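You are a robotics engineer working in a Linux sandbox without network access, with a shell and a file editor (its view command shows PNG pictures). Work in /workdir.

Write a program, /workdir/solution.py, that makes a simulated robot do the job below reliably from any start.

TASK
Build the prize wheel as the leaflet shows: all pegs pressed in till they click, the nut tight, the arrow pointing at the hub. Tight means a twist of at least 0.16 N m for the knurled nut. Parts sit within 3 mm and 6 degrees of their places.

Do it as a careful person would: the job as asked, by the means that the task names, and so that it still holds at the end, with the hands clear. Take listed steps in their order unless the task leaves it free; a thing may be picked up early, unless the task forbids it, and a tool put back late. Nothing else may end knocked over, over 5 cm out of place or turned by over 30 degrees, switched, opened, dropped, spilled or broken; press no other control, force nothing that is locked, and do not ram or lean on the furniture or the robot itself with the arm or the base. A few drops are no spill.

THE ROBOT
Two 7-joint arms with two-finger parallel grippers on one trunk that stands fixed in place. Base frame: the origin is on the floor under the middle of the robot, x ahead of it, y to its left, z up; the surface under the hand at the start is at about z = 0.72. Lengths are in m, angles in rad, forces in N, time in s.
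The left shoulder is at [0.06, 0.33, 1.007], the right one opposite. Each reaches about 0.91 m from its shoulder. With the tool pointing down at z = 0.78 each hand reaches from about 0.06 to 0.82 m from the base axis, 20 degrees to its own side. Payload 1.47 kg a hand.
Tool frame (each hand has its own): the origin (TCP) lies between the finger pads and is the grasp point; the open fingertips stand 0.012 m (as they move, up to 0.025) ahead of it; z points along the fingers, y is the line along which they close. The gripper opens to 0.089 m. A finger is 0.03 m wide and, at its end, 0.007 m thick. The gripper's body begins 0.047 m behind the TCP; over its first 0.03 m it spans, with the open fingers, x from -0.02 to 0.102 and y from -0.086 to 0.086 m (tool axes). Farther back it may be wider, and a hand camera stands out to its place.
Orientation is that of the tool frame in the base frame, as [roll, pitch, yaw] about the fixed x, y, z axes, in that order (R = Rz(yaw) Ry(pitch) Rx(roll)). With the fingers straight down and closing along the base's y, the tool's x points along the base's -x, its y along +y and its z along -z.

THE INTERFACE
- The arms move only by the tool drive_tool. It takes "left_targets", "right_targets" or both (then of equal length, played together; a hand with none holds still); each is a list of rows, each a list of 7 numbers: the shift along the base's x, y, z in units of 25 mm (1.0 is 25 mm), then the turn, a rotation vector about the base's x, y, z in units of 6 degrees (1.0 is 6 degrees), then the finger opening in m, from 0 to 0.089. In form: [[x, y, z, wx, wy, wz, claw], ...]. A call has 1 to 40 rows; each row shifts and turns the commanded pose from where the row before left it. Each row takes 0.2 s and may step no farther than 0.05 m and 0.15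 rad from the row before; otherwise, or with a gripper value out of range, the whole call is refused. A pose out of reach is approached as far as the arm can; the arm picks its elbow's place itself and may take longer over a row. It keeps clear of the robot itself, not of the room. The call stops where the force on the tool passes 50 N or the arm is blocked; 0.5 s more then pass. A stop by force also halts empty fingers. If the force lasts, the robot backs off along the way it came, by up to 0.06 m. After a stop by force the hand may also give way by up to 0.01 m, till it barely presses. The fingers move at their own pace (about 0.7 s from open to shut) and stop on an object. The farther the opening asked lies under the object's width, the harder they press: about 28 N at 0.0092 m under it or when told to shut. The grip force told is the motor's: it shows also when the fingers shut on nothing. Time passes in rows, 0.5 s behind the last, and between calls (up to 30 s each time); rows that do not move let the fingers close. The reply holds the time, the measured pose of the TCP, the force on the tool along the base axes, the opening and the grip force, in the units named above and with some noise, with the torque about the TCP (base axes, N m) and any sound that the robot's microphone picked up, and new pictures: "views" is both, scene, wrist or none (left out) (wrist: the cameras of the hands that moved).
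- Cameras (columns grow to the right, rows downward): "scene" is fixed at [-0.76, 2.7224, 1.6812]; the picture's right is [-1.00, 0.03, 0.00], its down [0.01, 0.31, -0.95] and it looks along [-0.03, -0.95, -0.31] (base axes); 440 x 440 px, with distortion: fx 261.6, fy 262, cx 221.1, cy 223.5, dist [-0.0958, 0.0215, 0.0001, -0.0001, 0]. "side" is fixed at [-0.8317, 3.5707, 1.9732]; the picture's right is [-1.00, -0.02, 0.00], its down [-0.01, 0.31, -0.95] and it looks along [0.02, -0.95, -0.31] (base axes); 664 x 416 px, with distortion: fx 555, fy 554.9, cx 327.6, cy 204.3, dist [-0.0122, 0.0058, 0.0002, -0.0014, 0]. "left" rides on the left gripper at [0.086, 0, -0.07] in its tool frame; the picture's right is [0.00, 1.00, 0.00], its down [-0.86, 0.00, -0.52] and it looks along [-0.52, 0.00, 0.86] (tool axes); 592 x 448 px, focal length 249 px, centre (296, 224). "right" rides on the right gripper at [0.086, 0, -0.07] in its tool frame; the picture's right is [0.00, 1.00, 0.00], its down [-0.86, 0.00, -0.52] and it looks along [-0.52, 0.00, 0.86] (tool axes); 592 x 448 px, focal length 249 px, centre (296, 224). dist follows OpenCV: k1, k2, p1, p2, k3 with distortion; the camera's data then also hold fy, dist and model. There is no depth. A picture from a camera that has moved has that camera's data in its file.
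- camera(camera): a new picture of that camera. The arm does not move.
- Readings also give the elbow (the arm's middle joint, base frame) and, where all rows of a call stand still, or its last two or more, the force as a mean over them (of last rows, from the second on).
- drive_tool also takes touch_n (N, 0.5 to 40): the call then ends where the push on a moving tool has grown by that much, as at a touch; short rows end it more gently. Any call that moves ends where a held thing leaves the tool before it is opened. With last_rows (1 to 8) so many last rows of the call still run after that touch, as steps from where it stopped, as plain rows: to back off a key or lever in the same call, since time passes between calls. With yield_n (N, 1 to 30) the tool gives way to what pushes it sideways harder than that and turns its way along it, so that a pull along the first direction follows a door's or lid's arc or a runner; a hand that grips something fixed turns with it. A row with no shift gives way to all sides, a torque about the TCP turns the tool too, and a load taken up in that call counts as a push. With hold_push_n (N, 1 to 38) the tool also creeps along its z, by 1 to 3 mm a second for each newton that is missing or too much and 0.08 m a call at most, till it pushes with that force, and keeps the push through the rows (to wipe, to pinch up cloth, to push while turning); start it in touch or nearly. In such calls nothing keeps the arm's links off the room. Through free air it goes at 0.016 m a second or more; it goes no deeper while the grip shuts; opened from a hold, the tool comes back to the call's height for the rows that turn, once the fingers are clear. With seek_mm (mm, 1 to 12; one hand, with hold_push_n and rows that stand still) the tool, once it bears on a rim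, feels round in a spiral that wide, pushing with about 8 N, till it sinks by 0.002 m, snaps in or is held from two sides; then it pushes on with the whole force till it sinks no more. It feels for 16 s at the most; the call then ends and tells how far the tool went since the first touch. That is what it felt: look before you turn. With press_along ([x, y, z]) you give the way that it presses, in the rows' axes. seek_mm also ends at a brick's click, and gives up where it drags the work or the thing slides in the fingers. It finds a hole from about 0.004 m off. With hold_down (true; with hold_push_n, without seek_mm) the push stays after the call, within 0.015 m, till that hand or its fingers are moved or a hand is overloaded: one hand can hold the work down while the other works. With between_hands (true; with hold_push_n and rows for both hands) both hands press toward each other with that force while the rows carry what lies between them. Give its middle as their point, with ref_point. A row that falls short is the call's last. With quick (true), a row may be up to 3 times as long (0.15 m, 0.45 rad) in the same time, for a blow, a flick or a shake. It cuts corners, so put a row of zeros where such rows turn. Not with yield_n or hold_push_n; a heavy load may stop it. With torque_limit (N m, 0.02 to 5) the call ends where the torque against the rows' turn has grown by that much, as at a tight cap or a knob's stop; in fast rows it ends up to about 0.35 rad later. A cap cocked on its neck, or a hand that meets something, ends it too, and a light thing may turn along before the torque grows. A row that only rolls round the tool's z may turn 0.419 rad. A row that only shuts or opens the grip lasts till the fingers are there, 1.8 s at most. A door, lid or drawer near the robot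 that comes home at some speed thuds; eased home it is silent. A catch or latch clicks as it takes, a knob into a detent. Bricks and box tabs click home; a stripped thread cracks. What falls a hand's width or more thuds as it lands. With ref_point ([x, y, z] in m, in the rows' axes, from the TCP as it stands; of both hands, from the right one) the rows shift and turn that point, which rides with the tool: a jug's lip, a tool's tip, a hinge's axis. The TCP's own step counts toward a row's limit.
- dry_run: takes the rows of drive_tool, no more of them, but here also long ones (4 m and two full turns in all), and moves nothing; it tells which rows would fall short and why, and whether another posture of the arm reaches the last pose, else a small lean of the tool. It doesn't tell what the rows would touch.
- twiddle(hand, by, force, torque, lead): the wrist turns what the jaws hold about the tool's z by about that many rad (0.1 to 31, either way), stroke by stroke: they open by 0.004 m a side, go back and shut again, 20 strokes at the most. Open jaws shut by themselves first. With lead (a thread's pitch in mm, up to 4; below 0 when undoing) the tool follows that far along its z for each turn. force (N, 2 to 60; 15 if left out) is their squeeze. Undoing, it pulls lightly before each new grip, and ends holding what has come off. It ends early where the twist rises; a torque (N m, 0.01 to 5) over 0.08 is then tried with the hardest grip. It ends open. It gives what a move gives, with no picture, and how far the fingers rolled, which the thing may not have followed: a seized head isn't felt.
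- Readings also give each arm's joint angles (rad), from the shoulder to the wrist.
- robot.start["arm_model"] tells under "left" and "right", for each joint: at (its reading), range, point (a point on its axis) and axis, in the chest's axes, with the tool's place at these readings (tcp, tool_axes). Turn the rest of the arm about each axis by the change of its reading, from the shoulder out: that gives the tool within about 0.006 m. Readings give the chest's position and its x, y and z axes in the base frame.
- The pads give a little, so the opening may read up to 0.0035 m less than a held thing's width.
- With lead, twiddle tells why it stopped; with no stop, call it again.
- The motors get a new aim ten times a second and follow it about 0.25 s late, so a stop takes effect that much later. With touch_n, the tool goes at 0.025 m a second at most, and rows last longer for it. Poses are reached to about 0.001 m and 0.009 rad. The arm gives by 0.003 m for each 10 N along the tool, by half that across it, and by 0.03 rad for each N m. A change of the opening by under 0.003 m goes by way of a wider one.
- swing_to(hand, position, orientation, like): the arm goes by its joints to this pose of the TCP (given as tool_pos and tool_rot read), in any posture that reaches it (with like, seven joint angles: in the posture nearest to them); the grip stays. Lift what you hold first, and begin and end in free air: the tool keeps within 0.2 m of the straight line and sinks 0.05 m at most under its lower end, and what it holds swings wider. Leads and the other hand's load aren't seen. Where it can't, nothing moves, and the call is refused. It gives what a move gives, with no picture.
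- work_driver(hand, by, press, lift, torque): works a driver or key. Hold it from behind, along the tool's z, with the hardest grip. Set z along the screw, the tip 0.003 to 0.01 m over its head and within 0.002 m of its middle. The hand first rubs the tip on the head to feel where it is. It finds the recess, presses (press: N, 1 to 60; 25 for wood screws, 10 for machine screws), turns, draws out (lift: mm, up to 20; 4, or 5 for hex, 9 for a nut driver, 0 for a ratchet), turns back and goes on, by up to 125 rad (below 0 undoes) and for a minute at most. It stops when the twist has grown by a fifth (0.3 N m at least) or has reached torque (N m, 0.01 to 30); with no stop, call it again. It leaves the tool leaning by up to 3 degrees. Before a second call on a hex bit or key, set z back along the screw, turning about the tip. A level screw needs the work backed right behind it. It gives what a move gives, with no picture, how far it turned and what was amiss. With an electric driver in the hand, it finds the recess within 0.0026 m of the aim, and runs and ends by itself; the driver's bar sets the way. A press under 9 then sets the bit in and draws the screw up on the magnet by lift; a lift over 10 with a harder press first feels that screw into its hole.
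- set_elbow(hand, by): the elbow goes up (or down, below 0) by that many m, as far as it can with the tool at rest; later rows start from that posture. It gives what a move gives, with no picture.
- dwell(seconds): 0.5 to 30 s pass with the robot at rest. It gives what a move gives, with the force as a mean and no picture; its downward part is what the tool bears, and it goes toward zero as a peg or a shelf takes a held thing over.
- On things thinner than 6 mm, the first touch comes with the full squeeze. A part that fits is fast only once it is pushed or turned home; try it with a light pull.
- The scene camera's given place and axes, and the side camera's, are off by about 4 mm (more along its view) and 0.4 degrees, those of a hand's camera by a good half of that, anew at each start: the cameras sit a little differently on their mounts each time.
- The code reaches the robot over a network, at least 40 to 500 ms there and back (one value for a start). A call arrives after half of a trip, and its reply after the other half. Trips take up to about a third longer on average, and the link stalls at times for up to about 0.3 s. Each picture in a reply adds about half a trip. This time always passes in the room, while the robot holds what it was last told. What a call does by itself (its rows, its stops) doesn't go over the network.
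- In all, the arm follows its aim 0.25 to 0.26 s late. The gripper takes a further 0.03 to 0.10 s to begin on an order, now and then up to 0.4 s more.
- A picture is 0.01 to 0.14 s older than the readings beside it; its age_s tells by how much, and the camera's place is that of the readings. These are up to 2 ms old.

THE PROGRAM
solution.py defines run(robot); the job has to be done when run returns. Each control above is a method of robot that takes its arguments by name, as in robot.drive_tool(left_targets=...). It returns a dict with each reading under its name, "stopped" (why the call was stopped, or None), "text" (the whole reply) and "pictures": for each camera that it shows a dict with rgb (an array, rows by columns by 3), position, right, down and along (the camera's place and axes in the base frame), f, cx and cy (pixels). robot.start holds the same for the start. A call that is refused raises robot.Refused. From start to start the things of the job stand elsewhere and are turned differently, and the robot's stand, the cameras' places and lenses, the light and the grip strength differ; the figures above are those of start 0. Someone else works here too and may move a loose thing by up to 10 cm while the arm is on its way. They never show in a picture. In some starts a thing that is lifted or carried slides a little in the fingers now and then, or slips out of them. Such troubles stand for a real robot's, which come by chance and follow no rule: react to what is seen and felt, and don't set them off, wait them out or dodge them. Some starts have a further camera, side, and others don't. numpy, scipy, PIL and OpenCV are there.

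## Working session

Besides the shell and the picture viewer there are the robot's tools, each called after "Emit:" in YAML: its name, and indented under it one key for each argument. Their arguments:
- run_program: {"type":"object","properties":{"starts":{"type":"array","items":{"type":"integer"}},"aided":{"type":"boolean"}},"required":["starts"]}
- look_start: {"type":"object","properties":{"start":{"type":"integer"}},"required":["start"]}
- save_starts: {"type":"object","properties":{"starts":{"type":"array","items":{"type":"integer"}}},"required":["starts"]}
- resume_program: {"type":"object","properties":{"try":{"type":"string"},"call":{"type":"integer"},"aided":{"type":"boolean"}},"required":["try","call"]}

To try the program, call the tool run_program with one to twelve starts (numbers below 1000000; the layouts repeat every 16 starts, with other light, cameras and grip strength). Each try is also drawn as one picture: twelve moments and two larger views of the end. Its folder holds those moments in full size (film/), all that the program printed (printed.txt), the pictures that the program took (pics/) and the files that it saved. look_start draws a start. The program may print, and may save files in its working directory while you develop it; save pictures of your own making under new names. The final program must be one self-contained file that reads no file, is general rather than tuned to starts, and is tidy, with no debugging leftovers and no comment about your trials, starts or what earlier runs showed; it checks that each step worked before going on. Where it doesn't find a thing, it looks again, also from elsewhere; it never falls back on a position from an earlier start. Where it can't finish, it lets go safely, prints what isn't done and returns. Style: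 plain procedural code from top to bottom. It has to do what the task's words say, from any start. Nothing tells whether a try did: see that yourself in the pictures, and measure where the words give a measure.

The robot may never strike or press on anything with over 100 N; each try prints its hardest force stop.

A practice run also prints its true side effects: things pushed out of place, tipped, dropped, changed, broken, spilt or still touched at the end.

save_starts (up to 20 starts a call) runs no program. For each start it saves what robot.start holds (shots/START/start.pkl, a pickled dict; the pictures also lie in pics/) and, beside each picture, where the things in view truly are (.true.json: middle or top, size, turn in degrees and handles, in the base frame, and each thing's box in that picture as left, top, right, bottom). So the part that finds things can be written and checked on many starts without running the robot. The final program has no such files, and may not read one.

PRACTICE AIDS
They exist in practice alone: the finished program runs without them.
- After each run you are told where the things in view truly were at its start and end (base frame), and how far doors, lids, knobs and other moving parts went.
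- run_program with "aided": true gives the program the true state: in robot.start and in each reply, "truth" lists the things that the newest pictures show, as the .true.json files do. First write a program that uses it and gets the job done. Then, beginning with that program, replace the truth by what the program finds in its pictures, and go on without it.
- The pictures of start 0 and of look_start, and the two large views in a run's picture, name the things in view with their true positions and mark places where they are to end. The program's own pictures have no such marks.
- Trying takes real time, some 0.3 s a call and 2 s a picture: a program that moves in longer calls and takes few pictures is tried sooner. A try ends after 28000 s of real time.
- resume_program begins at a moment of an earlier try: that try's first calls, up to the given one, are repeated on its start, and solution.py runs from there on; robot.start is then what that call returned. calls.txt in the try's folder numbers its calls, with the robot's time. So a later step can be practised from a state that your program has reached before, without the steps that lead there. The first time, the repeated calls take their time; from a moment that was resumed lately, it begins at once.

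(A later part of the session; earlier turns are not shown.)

View /tmp/ends_a.png

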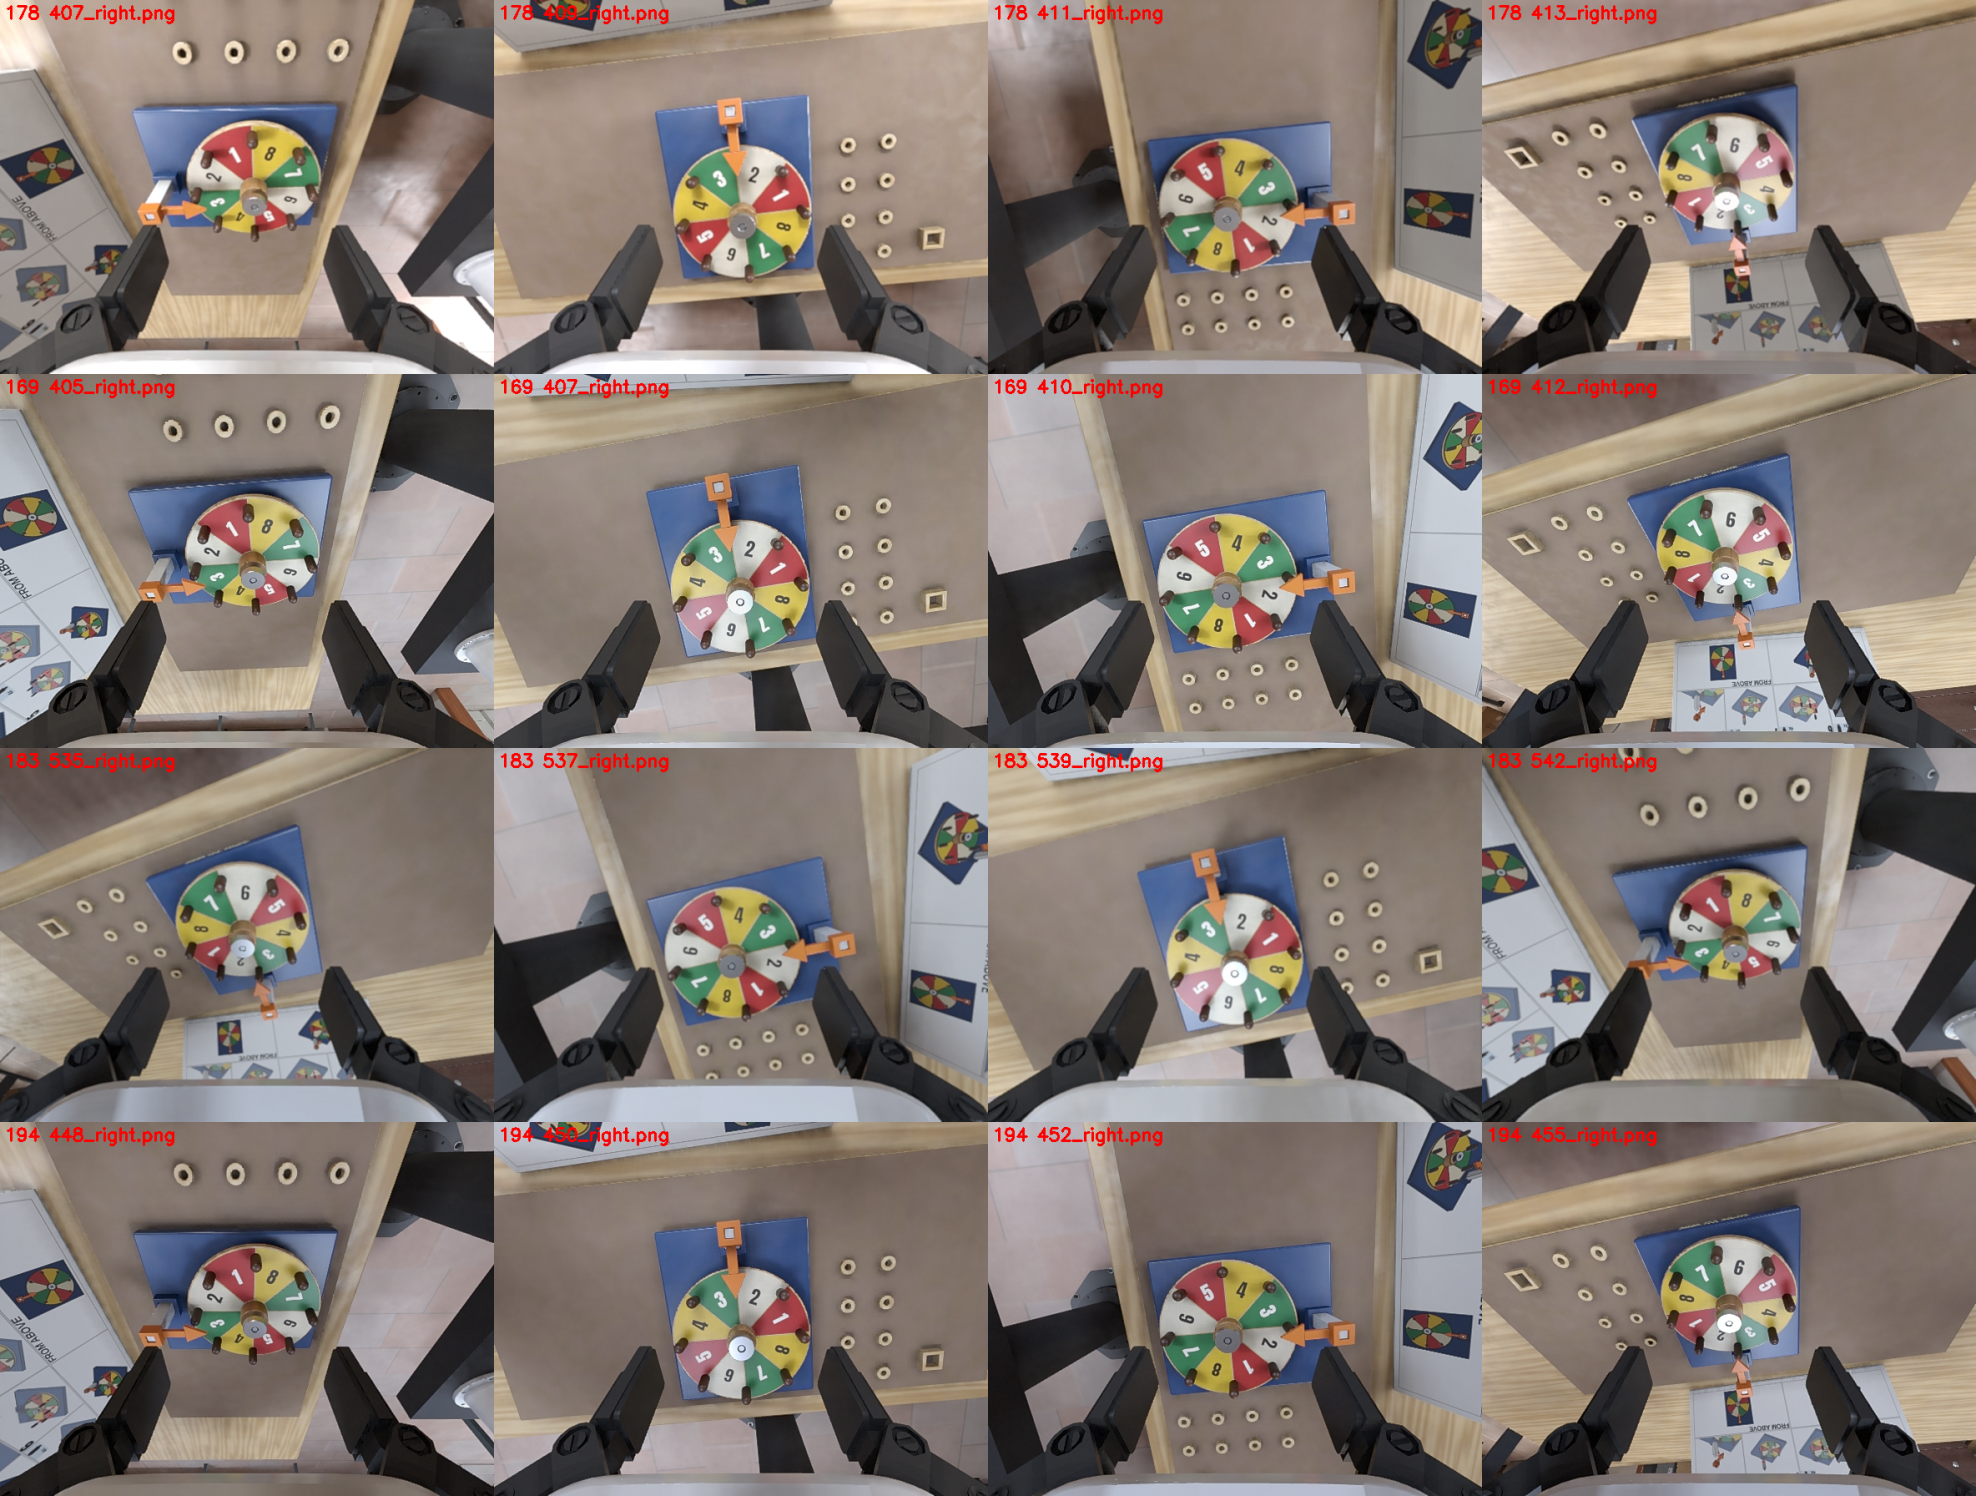

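View /tmp/ends_b.png

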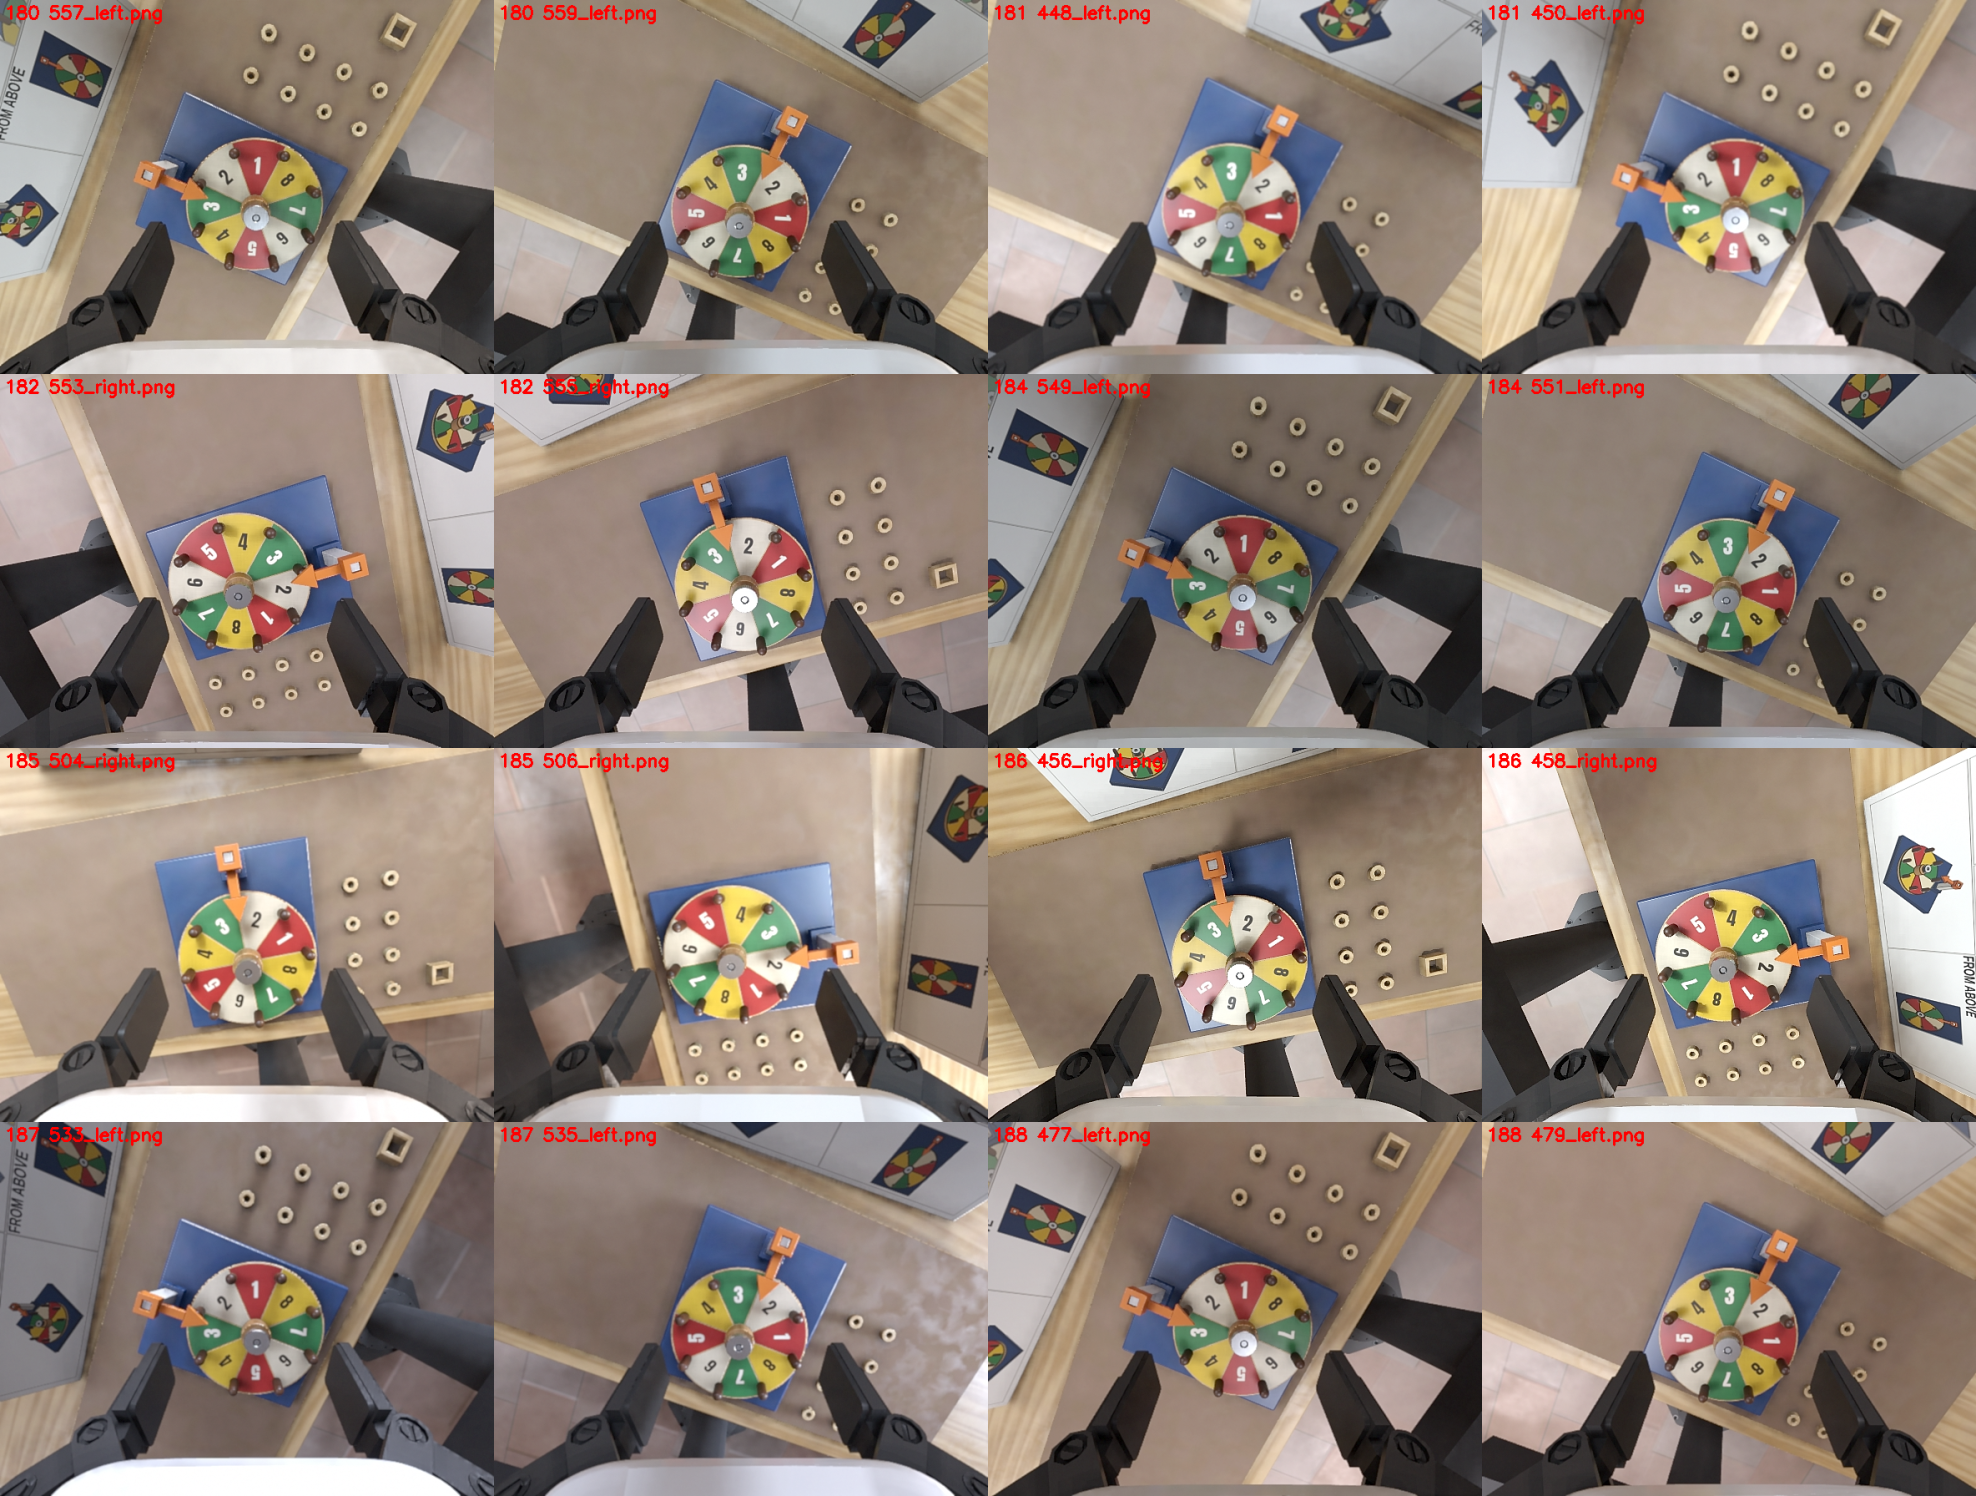

